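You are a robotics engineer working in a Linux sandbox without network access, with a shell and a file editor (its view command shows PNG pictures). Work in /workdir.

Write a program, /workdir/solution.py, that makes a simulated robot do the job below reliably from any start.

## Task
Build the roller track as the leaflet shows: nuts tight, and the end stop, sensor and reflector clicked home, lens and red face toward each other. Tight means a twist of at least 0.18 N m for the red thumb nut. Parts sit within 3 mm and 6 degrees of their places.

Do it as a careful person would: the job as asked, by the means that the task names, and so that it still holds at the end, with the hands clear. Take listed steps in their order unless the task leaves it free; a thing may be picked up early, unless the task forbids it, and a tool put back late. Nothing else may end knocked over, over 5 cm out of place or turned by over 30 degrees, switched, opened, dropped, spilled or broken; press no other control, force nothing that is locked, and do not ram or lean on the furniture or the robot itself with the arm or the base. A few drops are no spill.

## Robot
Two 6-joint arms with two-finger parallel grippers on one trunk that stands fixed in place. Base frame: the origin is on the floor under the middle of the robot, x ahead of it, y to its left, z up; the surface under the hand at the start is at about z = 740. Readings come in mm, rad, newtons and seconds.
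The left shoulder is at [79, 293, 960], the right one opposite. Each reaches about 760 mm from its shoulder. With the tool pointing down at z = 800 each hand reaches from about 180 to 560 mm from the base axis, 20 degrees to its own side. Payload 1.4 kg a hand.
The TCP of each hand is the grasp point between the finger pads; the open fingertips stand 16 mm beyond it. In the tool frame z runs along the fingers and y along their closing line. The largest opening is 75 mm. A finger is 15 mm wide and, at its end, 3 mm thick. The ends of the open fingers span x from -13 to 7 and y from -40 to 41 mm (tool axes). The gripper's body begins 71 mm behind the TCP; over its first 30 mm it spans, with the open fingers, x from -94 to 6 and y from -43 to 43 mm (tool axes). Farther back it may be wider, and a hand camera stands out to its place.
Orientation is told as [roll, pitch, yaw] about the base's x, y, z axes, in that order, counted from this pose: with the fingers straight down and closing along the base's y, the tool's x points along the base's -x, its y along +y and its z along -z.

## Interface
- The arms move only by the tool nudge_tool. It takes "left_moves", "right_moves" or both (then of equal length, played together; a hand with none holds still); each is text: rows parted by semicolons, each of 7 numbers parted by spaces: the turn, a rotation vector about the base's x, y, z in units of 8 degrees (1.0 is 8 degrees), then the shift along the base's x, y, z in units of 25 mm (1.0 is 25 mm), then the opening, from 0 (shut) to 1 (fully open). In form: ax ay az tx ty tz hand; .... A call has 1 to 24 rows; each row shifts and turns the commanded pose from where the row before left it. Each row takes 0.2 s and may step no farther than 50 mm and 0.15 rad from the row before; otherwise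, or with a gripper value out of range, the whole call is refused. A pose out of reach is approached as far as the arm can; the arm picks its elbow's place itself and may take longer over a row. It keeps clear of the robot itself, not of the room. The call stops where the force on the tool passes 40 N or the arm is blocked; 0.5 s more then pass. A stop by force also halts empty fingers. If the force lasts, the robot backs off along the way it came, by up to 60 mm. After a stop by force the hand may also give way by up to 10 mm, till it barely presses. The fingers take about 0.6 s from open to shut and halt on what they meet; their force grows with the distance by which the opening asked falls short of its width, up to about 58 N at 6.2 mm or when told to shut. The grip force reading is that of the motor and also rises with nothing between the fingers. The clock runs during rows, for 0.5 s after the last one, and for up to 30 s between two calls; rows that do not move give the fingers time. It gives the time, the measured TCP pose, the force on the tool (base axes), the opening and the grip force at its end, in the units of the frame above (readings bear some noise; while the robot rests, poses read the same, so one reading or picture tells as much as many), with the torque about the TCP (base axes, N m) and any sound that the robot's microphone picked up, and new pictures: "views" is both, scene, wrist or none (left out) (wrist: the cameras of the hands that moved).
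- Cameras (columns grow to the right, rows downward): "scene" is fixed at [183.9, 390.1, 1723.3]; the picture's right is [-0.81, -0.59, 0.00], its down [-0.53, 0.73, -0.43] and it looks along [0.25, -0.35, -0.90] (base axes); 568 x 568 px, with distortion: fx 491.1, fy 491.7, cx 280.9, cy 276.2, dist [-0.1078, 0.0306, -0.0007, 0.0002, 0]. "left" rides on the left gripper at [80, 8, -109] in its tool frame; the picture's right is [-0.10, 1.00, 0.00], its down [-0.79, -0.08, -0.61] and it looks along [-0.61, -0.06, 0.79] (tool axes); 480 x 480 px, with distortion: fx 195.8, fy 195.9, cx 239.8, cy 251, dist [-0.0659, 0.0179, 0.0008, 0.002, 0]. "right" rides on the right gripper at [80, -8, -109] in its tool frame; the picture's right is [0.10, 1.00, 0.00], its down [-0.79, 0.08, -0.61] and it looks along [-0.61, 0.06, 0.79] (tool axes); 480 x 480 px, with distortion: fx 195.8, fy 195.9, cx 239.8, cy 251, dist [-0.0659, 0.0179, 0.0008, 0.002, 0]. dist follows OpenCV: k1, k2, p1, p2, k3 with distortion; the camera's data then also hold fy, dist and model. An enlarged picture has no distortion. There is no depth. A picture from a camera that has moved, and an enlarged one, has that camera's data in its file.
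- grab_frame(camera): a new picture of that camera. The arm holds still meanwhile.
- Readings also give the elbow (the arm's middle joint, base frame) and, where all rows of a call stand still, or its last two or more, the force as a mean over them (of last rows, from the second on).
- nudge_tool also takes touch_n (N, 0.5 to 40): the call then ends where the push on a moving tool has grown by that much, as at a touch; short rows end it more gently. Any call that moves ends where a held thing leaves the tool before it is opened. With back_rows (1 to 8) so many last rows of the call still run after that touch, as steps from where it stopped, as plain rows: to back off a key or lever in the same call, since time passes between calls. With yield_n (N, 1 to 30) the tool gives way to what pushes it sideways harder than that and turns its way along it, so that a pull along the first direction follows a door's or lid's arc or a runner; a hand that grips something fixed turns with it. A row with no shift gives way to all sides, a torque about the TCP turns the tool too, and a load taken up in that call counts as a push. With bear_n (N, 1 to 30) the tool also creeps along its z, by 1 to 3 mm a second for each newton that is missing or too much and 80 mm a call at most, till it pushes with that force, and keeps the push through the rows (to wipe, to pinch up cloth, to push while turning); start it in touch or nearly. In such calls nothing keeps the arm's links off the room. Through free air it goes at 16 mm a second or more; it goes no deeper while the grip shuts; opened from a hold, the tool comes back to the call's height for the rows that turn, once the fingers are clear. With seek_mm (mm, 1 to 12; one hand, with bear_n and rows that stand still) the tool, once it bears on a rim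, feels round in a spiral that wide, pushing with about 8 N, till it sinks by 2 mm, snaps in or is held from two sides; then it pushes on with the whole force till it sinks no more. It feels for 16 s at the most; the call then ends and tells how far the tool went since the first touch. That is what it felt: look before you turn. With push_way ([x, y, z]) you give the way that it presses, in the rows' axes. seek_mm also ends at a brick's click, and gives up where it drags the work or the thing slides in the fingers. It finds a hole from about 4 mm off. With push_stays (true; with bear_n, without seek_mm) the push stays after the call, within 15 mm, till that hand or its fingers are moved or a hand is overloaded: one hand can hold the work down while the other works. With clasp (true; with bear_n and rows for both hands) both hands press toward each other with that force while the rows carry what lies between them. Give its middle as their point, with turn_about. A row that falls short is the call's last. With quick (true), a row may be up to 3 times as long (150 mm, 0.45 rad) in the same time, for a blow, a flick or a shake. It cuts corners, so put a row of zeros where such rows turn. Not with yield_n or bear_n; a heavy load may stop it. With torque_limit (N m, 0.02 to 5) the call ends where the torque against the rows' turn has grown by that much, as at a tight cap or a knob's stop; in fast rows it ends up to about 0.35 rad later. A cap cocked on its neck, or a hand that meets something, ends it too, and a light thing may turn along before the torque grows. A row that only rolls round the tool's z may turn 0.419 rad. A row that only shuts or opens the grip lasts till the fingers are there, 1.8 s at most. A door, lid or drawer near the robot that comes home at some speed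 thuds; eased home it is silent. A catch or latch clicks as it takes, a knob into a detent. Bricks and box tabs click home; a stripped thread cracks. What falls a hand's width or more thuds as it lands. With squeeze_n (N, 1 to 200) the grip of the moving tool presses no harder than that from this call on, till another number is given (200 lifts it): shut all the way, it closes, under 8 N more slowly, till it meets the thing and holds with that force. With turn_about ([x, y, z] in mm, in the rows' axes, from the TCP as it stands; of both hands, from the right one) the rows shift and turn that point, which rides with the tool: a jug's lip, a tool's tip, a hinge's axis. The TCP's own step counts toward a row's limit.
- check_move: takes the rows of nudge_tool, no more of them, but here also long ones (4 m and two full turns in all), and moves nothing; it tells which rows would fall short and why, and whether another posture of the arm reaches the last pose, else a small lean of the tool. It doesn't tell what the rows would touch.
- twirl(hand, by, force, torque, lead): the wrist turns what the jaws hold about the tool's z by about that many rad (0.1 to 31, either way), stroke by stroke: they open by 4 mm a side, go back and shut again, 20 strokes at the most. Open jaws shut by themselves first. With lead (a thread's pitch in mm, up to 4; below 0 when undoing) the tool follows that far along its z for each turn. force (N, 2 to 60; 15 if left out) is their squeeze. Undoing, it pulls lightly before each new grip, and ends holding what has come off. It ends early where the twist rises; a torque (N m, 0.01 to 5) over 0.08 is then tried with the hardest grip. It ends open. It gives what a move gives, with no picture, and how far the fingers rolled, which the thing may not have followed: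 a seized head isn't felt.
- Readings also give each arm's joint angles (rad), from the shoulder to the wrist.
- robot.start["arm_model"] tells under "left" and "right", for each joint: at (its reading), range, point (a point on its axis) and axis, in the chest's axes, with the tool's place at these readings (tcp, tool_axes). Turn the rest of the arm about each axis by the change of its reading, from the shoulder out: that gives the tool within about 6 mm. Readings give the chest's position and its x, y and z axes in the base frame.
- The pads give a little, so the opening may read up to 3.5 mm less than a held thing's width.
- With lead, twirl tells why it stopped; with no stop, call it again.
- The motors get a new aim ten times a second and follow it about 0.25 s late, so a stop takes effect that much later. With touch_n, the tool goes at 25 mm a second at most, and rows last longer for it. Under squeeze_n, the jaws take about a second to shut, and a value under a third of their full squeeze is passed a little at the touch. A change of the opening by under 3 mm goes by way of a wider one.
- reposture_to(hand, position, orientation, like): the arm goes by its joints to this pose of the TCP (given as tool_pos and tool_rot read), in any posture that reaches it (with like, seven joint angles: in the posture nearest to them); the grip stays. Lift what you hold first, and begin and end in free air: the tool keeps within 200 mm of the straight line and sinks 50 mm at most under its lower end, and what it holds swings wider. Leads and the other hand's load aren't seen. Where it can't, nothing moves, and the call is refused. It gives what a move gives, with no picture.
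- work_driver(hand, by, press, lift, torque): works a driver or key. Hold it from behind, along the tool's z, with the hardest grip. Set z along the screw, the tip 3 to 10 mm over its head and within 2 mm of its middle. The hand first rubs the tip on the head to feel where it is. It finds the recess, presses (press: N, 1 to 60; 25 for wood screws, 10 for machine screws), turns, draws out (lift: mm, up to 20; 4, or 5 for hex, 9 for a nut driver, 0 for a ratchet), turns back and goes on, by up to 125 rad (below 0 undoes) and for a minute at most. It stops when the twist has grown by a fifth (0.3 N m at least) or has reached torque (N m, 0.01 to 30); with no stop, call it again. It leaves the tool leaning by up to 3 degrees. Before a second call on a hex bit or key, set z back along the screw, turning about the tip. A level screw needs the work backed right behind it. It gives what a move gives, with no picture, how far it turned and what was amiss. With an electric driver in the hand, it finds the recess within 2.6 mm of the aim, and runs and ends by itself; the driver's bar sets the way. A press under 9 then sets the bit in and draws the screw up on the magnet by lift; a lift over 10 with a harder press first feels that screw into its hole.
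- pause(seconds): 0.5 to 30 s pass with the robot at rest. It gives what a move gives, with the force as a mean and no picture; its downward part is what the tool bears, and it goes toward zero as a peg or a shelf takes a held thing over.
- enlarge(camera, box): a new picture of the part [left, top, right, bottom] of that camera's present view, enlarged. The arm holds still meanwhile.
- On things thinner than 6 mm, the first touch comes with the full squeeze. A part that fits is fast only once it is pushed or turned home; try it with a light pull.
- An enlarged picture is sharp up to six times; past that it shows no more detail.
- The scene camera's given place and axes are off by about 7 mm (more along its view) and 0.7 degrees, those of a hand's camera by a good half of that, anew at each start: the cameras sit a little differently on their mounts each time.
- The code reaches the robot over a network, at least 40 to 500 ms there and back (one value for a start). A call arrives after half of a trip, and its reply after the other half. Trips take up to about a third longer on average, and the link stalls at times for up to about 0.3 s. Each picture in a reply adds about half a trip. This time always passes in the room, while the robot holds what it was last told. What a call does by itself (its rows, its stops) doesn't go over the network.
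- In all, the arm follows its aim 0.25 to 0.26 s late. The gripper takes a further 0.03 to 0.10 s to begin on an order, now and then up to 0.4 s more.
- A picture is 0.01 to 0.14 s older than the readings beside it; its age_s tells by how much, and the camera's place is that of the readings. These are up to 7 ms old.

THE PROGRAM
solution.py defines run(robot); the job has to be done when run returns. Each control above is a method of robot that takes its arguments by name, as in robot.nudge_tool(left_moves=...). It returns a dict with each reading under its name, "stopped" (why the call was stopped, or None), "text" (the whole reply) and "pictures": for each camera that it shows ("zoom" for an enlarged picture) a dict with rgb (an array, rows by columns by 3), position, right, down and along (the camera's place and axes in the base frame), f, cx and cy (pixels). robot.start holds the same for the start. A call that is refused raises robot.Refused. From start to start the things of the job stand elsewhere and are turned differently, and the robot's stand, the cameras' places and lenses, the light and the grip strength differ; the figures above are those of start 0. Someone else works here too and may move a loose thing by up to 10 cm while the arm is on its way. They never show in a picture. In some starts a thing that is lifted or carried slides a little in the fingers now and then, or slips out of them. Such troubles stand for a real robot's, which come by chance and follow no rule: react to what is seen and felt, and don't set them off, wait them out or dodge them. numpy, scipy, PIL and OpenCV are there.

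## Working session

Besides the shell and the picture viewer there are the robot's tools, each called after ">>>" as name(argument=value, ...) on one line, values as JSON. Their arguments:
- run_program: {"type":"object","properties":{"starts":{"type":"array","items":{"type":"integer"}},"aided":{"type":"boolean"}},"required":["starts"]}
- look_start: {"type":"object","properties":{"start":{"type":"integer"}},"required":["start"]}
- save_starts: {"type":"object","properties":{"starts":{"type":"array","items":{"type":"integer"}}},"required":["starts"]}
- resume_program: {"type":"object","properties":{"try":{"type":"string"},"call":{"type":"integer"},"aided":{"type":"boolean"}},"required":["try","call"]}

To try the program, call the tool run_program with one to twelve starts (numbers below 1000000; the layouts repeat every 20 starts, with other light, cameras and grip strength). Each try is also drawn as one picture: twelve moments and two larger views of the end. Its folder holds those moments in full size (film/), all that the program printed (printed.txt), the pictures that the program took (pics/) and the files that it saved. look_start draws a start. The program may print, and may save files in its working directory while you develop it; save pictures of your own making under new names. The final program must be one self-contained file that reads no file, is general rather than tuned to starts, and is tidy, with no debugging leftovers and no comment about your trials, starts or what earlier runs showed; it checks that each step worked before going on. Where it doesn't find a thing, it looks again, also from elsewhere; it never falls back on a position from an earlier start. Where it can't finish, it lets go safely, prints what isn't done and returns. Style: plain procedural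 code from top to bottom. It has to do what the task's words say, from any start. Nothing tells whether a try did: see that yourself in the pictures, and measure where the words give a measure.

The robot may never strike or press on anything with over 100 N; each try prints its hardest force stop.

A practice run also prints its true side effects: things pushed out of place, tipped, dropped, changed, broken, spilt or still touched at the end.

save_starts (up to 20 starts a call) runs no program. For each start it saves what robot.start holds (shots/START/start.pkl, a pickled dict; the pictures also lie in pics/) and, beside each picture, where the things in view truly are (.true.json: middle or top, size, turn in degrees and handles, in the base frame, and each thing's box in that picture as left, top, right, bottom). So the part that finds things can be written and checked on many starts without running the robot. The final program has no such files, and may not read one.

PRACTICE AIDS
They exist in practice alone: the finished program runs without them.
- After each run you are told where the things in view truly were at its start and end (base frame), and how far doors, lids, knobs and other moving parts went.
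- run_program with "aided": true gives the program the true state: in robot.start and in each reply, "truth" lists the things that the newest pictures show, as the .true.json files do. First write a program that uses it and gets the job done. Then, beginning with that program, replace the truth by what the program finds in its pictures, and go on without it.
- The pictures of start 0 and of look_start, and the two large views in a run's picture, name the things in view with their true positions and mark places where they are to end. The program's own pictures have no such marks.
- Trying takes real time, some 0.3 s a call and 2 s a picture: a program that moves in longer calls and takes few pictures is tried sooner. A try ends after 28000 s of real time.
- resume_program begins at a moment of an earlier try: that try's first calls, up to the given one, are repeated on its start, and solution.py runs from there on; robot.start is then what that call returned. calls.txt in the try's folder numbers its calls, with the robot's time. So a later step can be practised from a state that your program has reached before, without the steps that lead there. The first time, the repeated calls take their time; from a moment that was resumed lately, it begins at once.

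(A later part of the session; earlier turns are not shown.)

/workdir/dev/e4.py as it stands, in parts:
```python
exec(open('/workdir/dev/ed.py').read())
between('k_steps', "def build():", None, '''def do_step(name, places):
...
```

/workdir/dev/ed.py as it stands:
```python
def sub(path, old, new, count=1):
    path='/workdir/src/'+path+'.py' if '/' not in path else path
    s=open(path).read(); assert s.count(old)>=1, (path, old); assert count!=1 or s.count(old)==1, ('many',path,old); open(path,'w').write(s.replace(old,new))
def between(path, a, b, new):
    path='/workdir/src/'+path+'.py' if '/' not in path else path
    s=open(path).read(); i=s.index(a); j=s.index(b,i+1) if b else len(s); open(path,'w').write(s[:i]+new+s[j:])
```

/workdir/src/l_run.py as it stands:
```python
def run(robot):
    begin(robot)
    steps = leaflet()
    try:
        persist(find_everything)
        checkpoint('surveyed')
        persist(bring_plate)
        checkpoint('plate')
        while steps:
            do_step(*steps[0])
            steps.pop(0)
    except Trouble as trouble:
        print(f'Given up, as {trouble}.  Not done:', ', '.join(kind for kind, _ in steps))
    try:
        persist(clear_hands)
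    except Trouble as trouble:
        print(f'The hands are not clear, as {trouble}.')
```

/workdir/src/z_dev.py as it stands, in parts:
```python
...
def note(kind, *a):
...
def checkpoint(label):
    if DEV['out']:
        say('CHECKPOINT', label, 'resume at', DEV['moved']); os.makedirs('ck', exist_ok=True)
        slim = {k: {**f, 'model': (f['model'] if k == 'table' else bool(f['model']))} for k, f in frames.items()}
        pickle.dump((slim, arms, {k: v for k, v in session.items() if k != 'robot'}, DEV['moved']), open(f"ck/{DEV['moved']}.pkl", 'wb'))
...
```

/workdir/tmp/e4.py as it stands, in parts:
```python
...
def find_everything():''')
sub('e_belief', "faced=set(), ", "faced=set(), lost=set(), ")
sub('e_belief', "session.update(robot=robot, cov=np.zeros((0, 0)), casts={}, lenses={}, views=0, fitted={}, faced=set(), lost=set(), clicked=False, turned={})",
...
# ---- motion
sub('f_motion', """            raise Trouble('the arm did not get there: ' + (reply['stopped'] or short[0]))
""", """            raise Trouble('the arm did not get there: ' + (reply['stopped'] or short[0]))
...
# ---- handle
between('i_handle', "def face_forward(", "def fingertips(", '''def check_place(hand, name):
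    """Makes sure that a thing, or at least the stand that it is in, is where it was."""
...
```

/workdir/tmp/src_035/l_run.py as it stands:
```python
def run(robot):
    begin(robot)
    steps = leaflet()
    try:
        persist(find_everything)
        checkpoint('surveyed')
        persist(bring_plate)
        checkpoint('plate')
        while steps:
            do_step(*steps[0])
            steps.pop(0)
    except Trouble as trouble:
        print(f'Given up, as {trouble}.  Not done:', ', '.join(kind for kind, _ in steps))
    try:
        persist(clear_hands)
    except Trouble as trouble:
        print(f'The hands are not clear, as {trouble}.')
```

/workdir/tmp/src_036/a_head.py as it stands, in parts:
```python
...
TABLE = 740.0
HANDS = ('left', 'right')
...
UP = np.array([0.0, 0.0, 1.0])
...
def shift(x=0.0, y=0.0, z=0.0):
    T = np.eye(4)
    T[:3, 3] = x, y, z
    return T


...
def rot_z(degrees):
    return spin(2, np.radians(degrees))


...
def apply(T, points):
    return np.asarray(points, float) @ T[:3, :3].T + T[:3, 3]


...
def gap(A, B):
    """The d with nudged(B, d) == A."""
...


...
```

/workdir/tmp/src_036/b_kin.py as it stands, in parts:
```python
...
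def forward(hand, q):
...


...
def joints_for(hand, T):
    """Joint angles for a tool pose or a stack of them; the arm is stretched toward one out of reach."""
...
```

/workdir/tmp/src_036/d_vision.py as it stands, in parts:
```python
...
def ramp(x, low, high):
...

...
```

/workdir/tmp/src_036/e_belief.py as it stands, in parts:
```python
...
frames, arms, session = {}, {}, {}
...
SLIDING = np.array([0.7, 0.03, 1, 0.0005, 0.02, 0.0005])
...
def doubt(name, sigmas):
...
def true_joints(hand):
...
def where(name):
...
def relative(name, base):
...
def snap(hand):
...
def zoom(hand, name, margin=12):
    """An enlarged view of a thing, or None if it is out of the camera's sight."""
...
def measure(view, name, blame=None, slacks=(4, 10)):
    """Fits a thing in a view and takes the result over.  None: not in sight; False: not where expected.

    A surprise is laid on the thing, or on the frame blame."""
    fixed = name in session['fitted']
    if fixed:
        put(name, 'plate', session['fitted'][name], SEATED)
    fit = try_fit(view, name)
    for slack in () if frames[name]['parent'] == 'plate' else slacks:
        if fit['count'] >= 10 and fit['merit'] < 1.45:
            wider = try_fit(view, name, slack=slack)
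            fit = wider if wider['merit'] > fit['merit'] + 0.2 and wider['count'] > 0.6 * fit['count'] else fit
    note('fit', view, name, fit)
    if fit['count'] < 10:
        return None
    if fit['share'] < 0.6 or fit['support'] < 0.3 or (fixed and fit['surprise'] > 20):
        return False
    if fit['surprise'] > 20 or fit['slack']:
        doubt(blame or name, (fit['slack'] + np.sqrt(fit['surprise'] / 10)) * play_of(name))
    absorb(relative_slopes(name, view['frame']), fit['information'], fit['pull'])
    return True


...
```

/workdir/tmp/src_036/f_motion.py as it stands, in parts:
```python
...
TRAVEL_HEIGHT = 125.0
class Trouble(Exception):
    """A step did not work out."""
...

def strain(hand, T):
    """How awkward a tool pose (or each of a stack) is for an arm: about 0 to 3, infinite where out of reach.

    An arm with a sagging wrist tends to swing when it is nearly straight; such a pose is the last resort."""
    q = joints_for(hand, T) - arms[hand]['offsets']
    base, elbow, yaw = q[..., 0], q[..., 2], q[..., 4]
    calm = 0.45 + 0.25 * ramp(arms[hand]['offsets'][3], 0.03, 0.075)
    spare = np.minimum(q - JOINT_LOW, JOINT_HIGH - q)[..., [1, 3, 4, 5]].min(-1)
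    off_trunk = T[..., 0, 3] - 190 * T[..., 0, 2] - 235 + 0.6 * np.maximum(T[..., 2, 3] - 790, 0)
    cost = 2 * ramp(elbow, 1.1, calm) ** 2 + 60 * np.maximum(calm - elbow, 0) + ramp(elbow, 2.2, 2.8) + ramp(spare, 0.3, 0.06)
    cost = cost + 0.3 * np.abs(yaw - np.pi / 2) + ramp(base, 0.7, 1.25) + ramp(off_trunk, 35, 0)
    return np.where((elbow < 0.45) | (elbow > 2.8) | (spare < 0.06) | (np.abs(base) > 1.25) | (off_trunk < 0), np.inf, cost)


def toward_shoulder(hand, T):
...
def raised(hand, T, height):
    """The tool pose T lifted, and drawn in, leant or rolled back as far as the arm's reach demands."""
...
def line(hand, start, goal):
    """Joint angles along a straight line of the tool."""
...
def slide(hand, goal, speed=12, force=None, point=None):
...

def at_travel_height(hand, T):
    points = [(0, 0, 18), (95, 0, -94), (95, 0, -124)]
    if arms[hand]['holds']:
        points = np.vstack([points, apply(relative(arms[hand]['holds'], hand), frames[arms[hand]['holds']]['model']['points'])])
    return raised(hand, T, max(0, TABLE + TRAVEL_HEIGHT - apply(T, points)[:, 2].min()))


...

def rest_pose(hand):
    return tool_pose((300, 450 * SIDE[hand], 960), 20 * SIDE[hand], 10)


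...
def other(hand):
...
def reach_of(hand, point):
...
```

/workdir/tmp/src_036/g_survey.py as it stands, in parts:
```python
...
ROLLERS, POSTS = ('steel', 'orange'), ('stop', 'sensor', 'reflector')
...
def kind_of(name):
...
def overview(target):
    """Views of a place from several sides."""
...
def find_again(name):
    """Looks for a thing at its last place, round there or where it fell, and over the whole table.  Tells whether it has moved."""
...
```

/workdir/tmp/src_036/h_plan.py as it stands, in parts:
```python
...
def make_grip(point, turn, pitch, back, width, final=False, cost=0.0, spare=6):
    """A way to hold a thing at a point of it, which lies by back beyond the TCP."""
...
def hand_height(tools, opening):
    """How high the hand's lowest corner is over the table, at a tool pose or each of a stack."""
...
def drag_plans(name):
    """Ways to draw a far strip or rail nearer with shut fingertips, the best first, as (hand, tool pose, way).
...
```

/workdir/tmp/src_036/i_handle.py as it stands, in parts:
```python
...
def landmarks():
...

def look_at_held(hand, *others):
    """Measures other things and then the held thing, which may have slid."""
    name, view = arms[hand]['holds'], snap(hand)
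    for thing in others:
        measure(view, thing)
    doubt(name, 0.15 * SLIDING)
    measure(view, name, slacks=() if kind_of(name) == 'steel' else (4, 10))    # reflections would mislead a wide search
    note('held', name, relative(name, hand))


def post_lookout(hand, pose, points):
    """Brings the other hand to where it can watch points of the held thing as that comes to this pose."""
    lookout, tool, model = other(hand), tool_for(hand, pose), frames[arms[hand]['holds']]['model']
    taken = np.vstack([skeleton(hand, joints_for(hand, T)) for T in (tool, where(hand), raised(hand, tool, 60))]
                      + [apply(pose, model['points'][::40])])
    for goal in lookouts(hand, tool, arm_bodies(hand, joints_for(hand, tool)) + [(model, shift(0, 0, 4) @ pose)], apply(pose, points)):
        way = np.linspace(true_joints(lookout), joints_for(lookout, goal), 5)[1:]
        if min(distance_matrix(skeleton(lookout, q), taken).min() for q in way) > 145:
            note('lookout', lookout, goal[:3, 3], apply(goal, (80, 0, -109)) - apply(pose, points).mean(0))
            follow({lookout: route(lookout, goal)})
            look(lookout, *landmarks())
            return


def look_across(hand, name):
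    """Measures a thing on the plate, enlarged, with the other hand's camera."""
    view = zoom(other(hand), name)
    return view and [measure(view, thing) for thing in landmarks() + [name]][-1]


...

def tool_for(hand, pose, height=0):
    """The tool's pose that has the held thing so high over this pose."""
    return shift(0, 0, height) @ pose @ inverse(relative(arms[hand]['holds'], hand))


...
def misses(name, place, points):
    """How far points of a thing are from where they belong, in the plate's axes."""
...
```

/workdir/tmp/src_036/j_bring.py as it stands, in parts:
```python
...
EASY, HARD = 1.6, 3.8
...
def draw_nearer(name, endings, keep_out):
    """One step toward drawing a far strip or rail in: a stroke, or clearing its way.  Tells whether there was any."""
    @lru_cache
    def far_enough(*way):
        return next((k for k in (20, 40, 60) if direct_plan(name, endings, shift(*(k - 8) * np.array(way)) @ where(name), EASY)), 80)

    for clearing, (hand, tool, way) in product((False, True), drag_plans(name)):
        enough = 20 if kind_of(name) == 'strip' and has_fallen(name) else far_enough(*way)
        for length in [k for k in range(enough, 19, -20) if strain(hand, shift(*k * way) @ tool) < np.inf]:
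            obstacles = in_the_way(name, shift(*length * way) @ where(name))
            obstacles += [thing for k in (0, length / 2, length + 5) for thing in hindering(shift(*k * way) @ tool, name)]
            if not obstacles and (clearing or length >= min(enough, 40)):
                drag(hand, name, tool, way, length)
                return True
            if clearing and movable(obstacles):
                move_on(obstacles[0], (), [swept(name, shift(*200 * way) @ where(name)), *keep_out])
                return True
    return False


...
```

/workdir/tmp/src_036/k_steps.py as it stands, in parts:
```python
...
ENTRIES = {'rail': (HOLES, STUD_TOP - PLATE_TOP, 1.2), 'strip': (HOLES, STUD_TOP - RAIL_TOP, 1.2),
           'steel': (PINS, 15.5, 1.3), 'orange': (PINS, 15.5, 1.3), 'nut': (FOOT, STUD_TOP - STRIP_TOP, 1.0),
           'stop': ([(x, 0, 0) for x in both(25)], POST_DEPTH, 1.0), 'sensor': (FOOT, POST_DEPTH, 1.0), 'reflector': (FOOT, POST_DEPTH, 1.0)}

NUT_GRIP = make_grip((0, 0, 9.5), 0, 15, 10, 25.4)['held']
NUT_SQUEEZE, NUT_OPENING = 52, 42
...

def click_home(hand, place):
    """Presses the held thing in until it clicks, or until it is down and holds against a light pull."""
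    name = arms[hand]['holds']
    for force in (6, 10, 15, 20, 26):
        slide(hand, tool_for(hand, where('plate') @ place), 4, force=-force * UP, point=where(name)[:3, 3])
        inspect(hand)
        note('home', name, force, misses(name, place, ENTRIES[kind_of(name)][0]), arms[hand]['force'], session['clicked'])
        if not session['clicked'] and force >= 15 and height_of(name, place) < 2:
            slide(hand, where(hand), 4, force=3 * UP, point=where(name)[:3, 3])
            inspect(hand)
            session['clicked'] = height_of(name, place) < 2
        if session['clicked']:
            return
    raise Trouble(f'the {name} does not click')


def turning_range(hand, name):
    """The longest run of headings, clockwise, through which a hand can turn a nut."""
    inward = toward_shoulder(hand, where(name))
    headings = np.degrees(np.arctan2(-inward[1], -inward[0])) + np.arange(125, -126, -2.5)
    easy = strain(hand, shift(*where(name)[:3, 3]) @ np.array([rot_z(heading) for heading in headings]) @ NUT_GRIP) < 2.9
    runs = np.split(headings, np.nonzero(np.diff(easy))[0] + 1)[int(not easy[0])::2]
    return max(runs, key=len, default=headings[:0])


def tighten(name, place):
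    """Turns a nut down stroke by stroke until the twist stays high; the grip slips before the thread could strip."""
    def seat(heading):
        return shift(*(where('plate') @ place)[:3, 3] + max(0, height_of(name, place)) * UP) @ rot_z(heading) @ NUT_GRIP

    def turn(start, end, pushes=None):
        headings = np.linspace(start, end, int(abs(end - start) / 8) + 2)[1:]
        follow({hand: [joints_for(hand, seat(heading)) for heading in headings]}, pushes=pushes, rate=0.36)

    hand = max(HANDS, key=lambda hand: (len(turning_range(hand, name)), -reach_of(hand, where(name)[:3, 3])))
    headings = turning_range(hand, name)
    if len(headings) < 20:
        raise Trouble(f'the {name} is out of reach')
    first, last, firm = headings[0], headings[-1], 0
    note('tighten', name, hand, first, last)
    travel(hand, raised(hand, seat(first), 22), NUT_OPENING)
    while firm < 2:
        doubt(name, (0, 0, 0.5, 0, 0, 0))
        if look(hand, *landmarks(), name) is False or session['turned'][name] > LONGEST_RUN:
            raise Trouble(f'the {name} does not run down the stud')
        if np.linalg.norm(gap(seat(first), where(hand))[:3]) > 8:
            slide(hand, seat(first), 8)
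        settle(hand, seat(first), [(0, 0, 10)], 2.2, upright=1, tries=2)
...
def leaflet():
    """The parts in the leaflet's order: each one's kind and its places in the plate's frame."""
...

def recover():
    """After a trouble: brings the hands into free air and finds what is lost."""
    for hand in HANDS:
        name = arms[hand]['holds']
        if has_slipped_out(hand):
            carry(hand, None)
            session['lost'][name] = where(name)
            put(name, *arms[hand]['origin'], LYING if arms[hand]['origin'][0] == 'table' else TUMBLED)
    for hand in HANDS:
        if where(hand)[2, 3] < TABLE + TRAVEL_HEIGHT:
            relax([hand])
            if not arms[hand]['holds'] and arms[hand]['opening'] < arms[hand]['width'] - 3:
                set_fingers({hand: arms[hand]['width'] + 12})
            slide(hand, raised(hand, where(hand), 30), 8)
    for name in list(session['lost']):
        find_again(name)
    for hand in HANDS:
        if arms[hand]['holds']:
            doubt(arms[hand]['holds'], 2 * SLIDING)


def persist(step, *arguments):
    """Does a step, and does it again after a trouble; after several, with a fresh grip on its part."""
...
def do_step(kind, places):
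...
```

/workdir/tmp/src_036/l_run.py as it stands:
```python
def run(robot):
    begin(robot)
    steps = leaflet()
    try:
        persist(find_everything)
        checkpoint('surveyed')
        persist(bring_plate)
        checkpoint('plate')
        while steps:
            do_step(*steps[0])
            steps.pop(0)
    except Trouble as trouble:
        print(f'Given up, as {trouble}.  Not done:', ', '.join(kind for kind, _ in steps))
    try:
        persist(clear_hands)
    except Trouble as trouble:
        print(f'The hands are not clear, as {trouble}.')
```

```bash
cd /workdir && cat dev/ed.py && cat > tmp/e1.py <<'E'
exec(open('/workdir/dev/ed.py').read())
sub('f_motion', "def strain(hand, T):", "def strain(hand, T, caution=1.0):")
sub('f_motion', "calm = 0.45 + 0.25 * ramp(", "calm = 0.45 + 0.25 * caution * ramp(")
between('f_motion', "def at_travel_height(hand, T):", "def rest_pose(hand):", '''def lacking_height(hand, T):
    """By how much the hand, or what it holds, is too low to travel at the tool pose T."""
    name, lowest = arms[hand]['holds'], where('table')[2, 3] + hand_height(T, 40) - 2
    if name:
        lowest = min(lowest, apply(T @ relative(name, hand), frames[name]['model']['points'])[:, 2].min())
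    return max(0, TABLE + TRAVEL_HEIGHT - lowest)


def route(hand, goal):
    """A path to a tool pose: straight if that is close by, else up, across and down."""
    now = where(hand)
    d = gap(goal, now)
    if np.linalg.norm(d[:2]) < 25 and np.abs(joints_for(hand, goal) - true_joints(hand))[4:].max() < 0.25:
        return line(hand, now, goal)
    start, end = (raised(hand, T, lacking_height(hand, T)) for T in (now, goal))
    across = np.linspace(joints_for(hand, start), joints_for(hand, end), 9)[1:]
    for q in across[:-1]:    # where the hand would hang lower than at the ends, the shoulder lifts it
        T = forward(hand, q)
        q[1] -= lacking_height(hand, T) / reach_of(hand, T[:3, 3])
    return line(hand, now, start) + list(across) + line(hand, end, goal)


''')
sub('j_bring', """    for clearing, (hand, tool, way) in product((False, True), drag_plans(name)):
""", """    for limit, clearing, (hand, tool, way) in product((HARD, np.inf), (False, True), drag_plans(name)):
""")
sub('j_bring', "if strain(hand, shift(*k * way) @ tool) < np.inf]:", "if max(strain(hand, tool), strain(hand, shift(*k * way) @ tool)) < limit]:")

sub('e_belief', "if fit['count'] >= 10 and fit['merit'] < 1.45:", "if fit['count'] >= enough and fit['merit'] < 1.45:")
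sub('e_belief', "    if fit['count'] < 10:\n", "    if fit['count'] < enough:\n")
sub('e_belief', "    fixed = name in session['fitted']\n", "    fixed, enough = name in session['fitted'], 8 if frames[name]['parent'] == view['hand'] else 10\n")

between('i_handle', "def look_at_held(hand, *others):", "def post_lookout(", '''def look_at_held(hand, *others):
    """Measures other things and then the held thing, which may have slid.  Tells what measure tells of that."""
    name, view = arms[hand]['holds'], snap(hand)
    for thing in others:
        measure(view, thing)
    doubt(name, 0.15 * SLIDING)
    seen = measure(view, name, slacks=() if kind_of(name) == 'steel' else (4, 10))    # reflections would mislead a wide search
    note('held', name, relative(name, hand))
    return seen


''')
between('i_handle', "def look_across(hand, name):", "def tool_for(", '''def look_across(hand, name, slacks=()):
    """Measures a thing on the plate, enlarged, with the other hand's camera."""
    view = zoom(other(hand), name)
    return view and [measure(view, thing, slacks=slacks if thing == name else (4, 10)) for thing in landmarks() + [name]][-1]


def inspect(hand):
    """Measures the held thing against the plate with both hands' cameras.  The other one searches widely only if this one has lost it."""
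    seen = look_at_held(hand, *landmarks())
    look_across(hand, arms[hand]['holds'], {True: (), None: (4,), False: (4, 10)}[seen])


''')

between('k_steps', "def click_home(hand, place):", "def tighten(name, place):", '''def click_home(hand, place):
    """Presses the held thing in until it clicks."""
    name = arms[hand]['holds']
    for force in (6, 10, 15, 20):
        slide(hand, tool_for(hand, where('plate') @ place), 4, force=-force * UP, point=where(name)[:3, 3])
        inspect(hand)
        note('home', name, force, misses(name, place, ENTRIES[kind_of(name)][0]), arms[hand]['force'], session['clicked'])
        if session['clicked']:
            return
    raise Trouble(f'the {name} does not click')


def turning_range(hand, name, grip, caution):
    """The longest run of headings, clockwise, through which a hand can turn a nut."""
    inward = toward_shoulder(hand, where(name))
    headings = np.degrees(np.arctan2(-inward[1], -inward[0])) + np.arange(125, -126, -2.5)
    easy = strain(hand, shift(*where(name)[:3, 3]) @ np.array([rot_z(heading) for heading in headings]) @ grip, caution) < 2.9
    runs = np.split(headings, np.nonzero(np.diff(easy))[0] + 1)[int(not easy[0])::2]
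    return max(runs, key=len, default=headings[:0])


def turning_plan(name):
    """The hand, grip and headings for turning a nut.  The hand leans more only if that makes the strokes much longer."""
    hands = sorted(HANDS, key=lambda hand: reach_of(hand, where(name)[:3, 3]))
    for caution in (1.6, 1.3, 1, 0.5):
        plans = [(hand, k, turning_range(hand, name, grip, caution)) for hand in hands for k, grip in enumerate(NUT_GRIPS)]
        hand, k, headings = max(plans, key=lambda plan: len(plan[2]) * 0.85 ** plan[1])
        if len(headings) > 20:
            return hand, NUT_GRIPS[k], headings
    raise Trouble(f'the {name} is out of reach')


''')
sub('k_steps', "NUT_GRIP = make_grip((0, 0, 9.5), 0, 15, 10, 25.4)['held']",
    "NUT_GRIPS = [make_grip((0, 0, 9.5), 0, pitch, back, 25.4)['held'] for pitch, back in ((15, 10), (22, 10.5), (28, 11))]")
sub('k_steps', "@ rot_z(heading) @ NUT_GRIP\n", "@ rot_z(heading) @ grip\n")
between('k_steps', "    hand = max(HANDS, key=lambda hand: (len(turning_range", "    first, last, firm", "    hand, grip, headings = turning_plan(name)\n")
sub('k_steps', "note('tighten', name, hand, first, last)", "note('tighten', name, hand, first, last, np.degrees(np.arccos(-grip[2, 2])).round())")

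sub('k_steps', "def recover():", '''def open_steps():
    """The leaflet's steps whose places are still empty."""
    filled = [place[:3, 3].tolist() for place in session['fitted'].values()]
    return [(kind, places) for kind, places in leaflet() if places[0][:3, 3].tolist() not in filled]


def review():
    """Looks from several sides whether the posts are still in their places; one that is not has to be fitted again."""
    for name in [name for name in POSTS if name in session['fitted']]:
        seen = [measure(view, name) for view in overview(apply(where(name), (0, 0, 30)))]
        note('REVIEW', name, seen)
        if seen.count(False) > seen.count(True):
            del session['fitted'][name]
            find_again(name)


def recover():''')
between('l_run', "    steps = leaflet()\n", "    try:\n        persist(clear_hands)", '''    try:
        persist(find_everything)
        checkpoint('surveyed')
        persist(bring_plate)
        checkpoint('plate')
        for _ in range(3):
            for kind, places in open_steps():
                do_step(kind, places)
            persist(review)
            if not open_steps():
                break
    except Trouble as trouble:
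        print(f'Given up, as {trouble}.')
    if open_steps():
        print('Not done:', ', '.join(kind for kind, _ in open_steps()))
''')
E
cp -r src tmp/src_036b; python tmp/e1.py && grep -n "at_travel_height\|NUT_GRIP\b\|turning_range" src/*.py dev/*.py | head; cat src/l_run.py; cat dev/build.py dev/s4.py; cat dev/t44.py
```

```text
def sub(path, old, new, count=1):
    path='/workdir/src/'+path+'.py' if '/' not in path else path
    s=open(path).read(); assert s.count(old)>=1, (path, old); assert count!=1 or s.count(old)==1, ('many',path,old); open(path,'w').write(s.replace(old,new))
def between(path, a, b, new):
    path='/workdir/src/'+path+'.py' if '/' not in path else path
    s=open(path).read(); i=s.index(a); j=s.index(b,i+1) if b else len(s); open(path,'w').write(s[:i]+new+s[j:])
src/k_steps.py:80:def turning_range(hand, name, grip, caution):
src/k_steps.py:93:        plans = [(hand, k, turning_range(hand, name, grip, caution)) for hand in hands for k, grip in enumerate(NUT_GRIPS)]
dev/e2.py:108:between('k_steps', "SEARCH = ", "\nNUT_GRIP", "")
dev/e2.py:110:between('k_steps', "def enter(hand, place):", "def turning_range", '''def rub(hand, tool, radius):
dev/s5.py:11:            goal=at_travel_height(hand,raised(hand,min((tool_for(hand,where('plate')@p) for p in steps[k][1]),key=lambda T:min(strain(hand,T),9)),60))
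dev/t44.py:55:        if kind=='nut' and max(len(turning_range(h,name)) for h in HANDS)<80: MSG.append('!range%d'%(2.5*max(len(turning_range(h,name)) for h in HANDS)))
dev/t97.py:25:        if kind=='nut' and max(len(turning_range(h,name)) for h in HANDS)<70: MSG.append('!range%d'%(2.5*max(len(turning_range(h,name)) for h in HANDS)))
def run(robot):
    begin(robot)
    try:
        persist(find_everything)
        checkpoint('surveyed')
        persist(bring_plate)
        checkpoint('plate')
        for _ in range(3):
            for kind, places in open_steps():
                do_step(kind, places)
            persist(review)
            if not open_steps():
                break
    except Trouble as trouble:
        print(f'Given up, as {trouble}.')
    if open_steps():
        print('Not done:', ', '.join(kind for kind, _ in open_steps()))
    try:
        persist(clear_hands)
    except Trouble as trouble:
        print(f'The hands are not clear, as {trouble}.')


def build(skip=()):
    failed=[]
    for k,(kind, places) in enumerate(leaflet()):
        if kind in skip or any(np.allclose(p[:3,3],places[0][:3,3],atol=1) for p in session['fitted'].values()): continue
        t=DEV['time']
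        try:
            do_step(kind, places); say('STEP', kind, 'took %.0f' % (DEV['time']-t))
        except Trouble as e:
            say('GIVEUP', kind, e); failed.append(kind); break
    persist(clear_hands)
    say('END failed', failed); print('failed', failed, 'sim %.0f cpu %.0f' % (DEV['time'], time.process_time()))
_run = run
def run(robot): dev_run(robot, _run)
# offline dry run of the whole plan on the surveyed layouts
exec(open('/workdir/dev/rp.py').read())
def load(n):
    f,a,s=pickle.load(open(f'/workdir/tmp/state{n}.pkl','rb')); frames.clear(); frames.update(f); arms.update(a); session.update(s)
    session.update(fitted={},faced=set(),clicked=False,lost={})
    for arm in arms.values(): arm['weight']=0
    for k in things(): frames[k]['model']=MODELS[kind_of(k)]
def setpose(name,T): frames[name].update(parent='table',pose=inverse(where('table'))@T)
MSG=[]
def desc(hand,grip,T,how='held'):
    G=T@grip[how]; return f"{hand[0]}{grip['pitch']}{'t' if grip['width']==25.8 else ''}/{strain(hand,G):.1f}"
def make_out(name): pass
def teleport(hand,T):
    a=arms[hand]; a['read']=joints_for(hand,T)-a['offsets']; a['play']=np.zeros(6); a['wobble']=np.zeros(6)
def take_up(hand,name,grip):
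    MSG.append(f"{name}:"+desc(hand,grip,where(name),'taken')+('' if np.allclose(grip['taken'],grip['held']) else 'LEAN%.0f'%np.degrees(np.linalg.norm(gap(grip['taken'],grip['held'])[3:]))))
    teleport(hand,raised(hand,where(name)@grip['taken'],25)); frames[name].update(parent=hand,pose=inverse(grip['held'])); arms[hand].update(holds=name,grip=grip)
def set_down(hand,pose):
    name=arms[hand]['holds']; arms[hand]['holds']=None
    MSG.append('park(%.0f,%.0f,%.0f%s)%s;'%(*pose[:2,3],pose[2,3]-where('table')[2,3],'' if pose[2,2]>.99 else ' tilt%.0f'%np.degrees(np.arccos(pose[2,2])),desc(hand,arms[hand]['grip'],pose)))
    if 0.7<pose[2,2]<0.999: pose=shift(*pose[:2,3],where('table')[2,3]+9*(kind_of(name) in ROLLERS))@rot_z(yaw_of(pose))
    elif 0.05<abs(pose[2,2])<0.999:
        tilt=rot_x(90*np.sign(pose[2,1])); pose=shift(*pose[:2,3],where('table')[2,3]-lowest_of(name,tilt))@rot_z(yaw_of(pose))@tilt
    setpose(name,pose)
def drag(hand,name,tool,way,length):
    stick=arms[hand]['holds']
    MSG.append('%s:%s%d@%.0f/%.1f;'%(name,'rake' if stick else 'drag',length,np.degrees(np.arccos(-tool[2,2])),strain(hand,tool))); setpose(name,shift(*(length-6*bool(stick))*way)@where(name))
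    teleport(hand,raised(hand,shift(*length*way)@tool,40))
def draw_plate(goal): setpose('plate',goal)
def dry_fit(name,places):
    kind=kind_of(name)
    try:
        endings = holds(name, [where('plate') @ place for place in places], final_grips(name), 'held', ENTRIES[kind][1] + 10, 30)
        hand=fetch(name,endings); grip=arms[hand]['grip']; arms[hand]['holds']=None
        place=min(places,key=lambda p:strain(hand,where('plate')@p@grip['held'])); MSG.append('-> '+desc(hand,grip,where('plate')@place))
        if not holdable(name,where('plate')@place,grip,'held'): MSG.append('!!!COLLIDES')
    except Trouble as e:
        MSG.append('!!!'+str(e)); place=places[0]
        for a in arms.values(): a['holds']=None
    frames[name].update(parent='plate',pose=place); session['fitted'][name]=place
    return place
if __name__=='__main__':
  for n in map(int,sys.argv[1:]):
    load(n); t=time.time(); MSG.clear()
    try: bring_plate()
    except Trouble as e: MSG.append('!!!'+str(e)); setpose('plate',plate_goal())
    print('L',n,'plate',where('plate')[:2,3].round(),*[m for m in MSG if '!' in m or 'drag' in m],len(MSG)); worst=0
    for kind,places in leaflet():
        MSG.clear()
        if kind=='strip' and not any(kind_of(x)=='strip' for x in session['fitted']):
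            try: gather_nuts()
            except Trouble as e: MSG.append('!!!'+str(e))
            if MSG: print('    GATHER',' '.join(MSG), [round(reach_to(where(x)[:3,3])) for x in things('nut')]); MSG.clear()
        name=next_part(kind,places[0]); dry_fit(name,places)
        if kind=='nut' and max(len(turning_range(h,name)) for h in HANDS)<80: MSG.append('!range%d'%(2.5*max(len(turning_range(h,name)) for h in HANDS)))
        m=' '.join(MSG)
        if len(MSG)>5 or '!' in m or re.search(r'/(2.[3-9]|3\.)',m) or len(sys.argv)==2: print('    ',m)
    print('     %.0f s'%(time.time()-t),flush=True)
```

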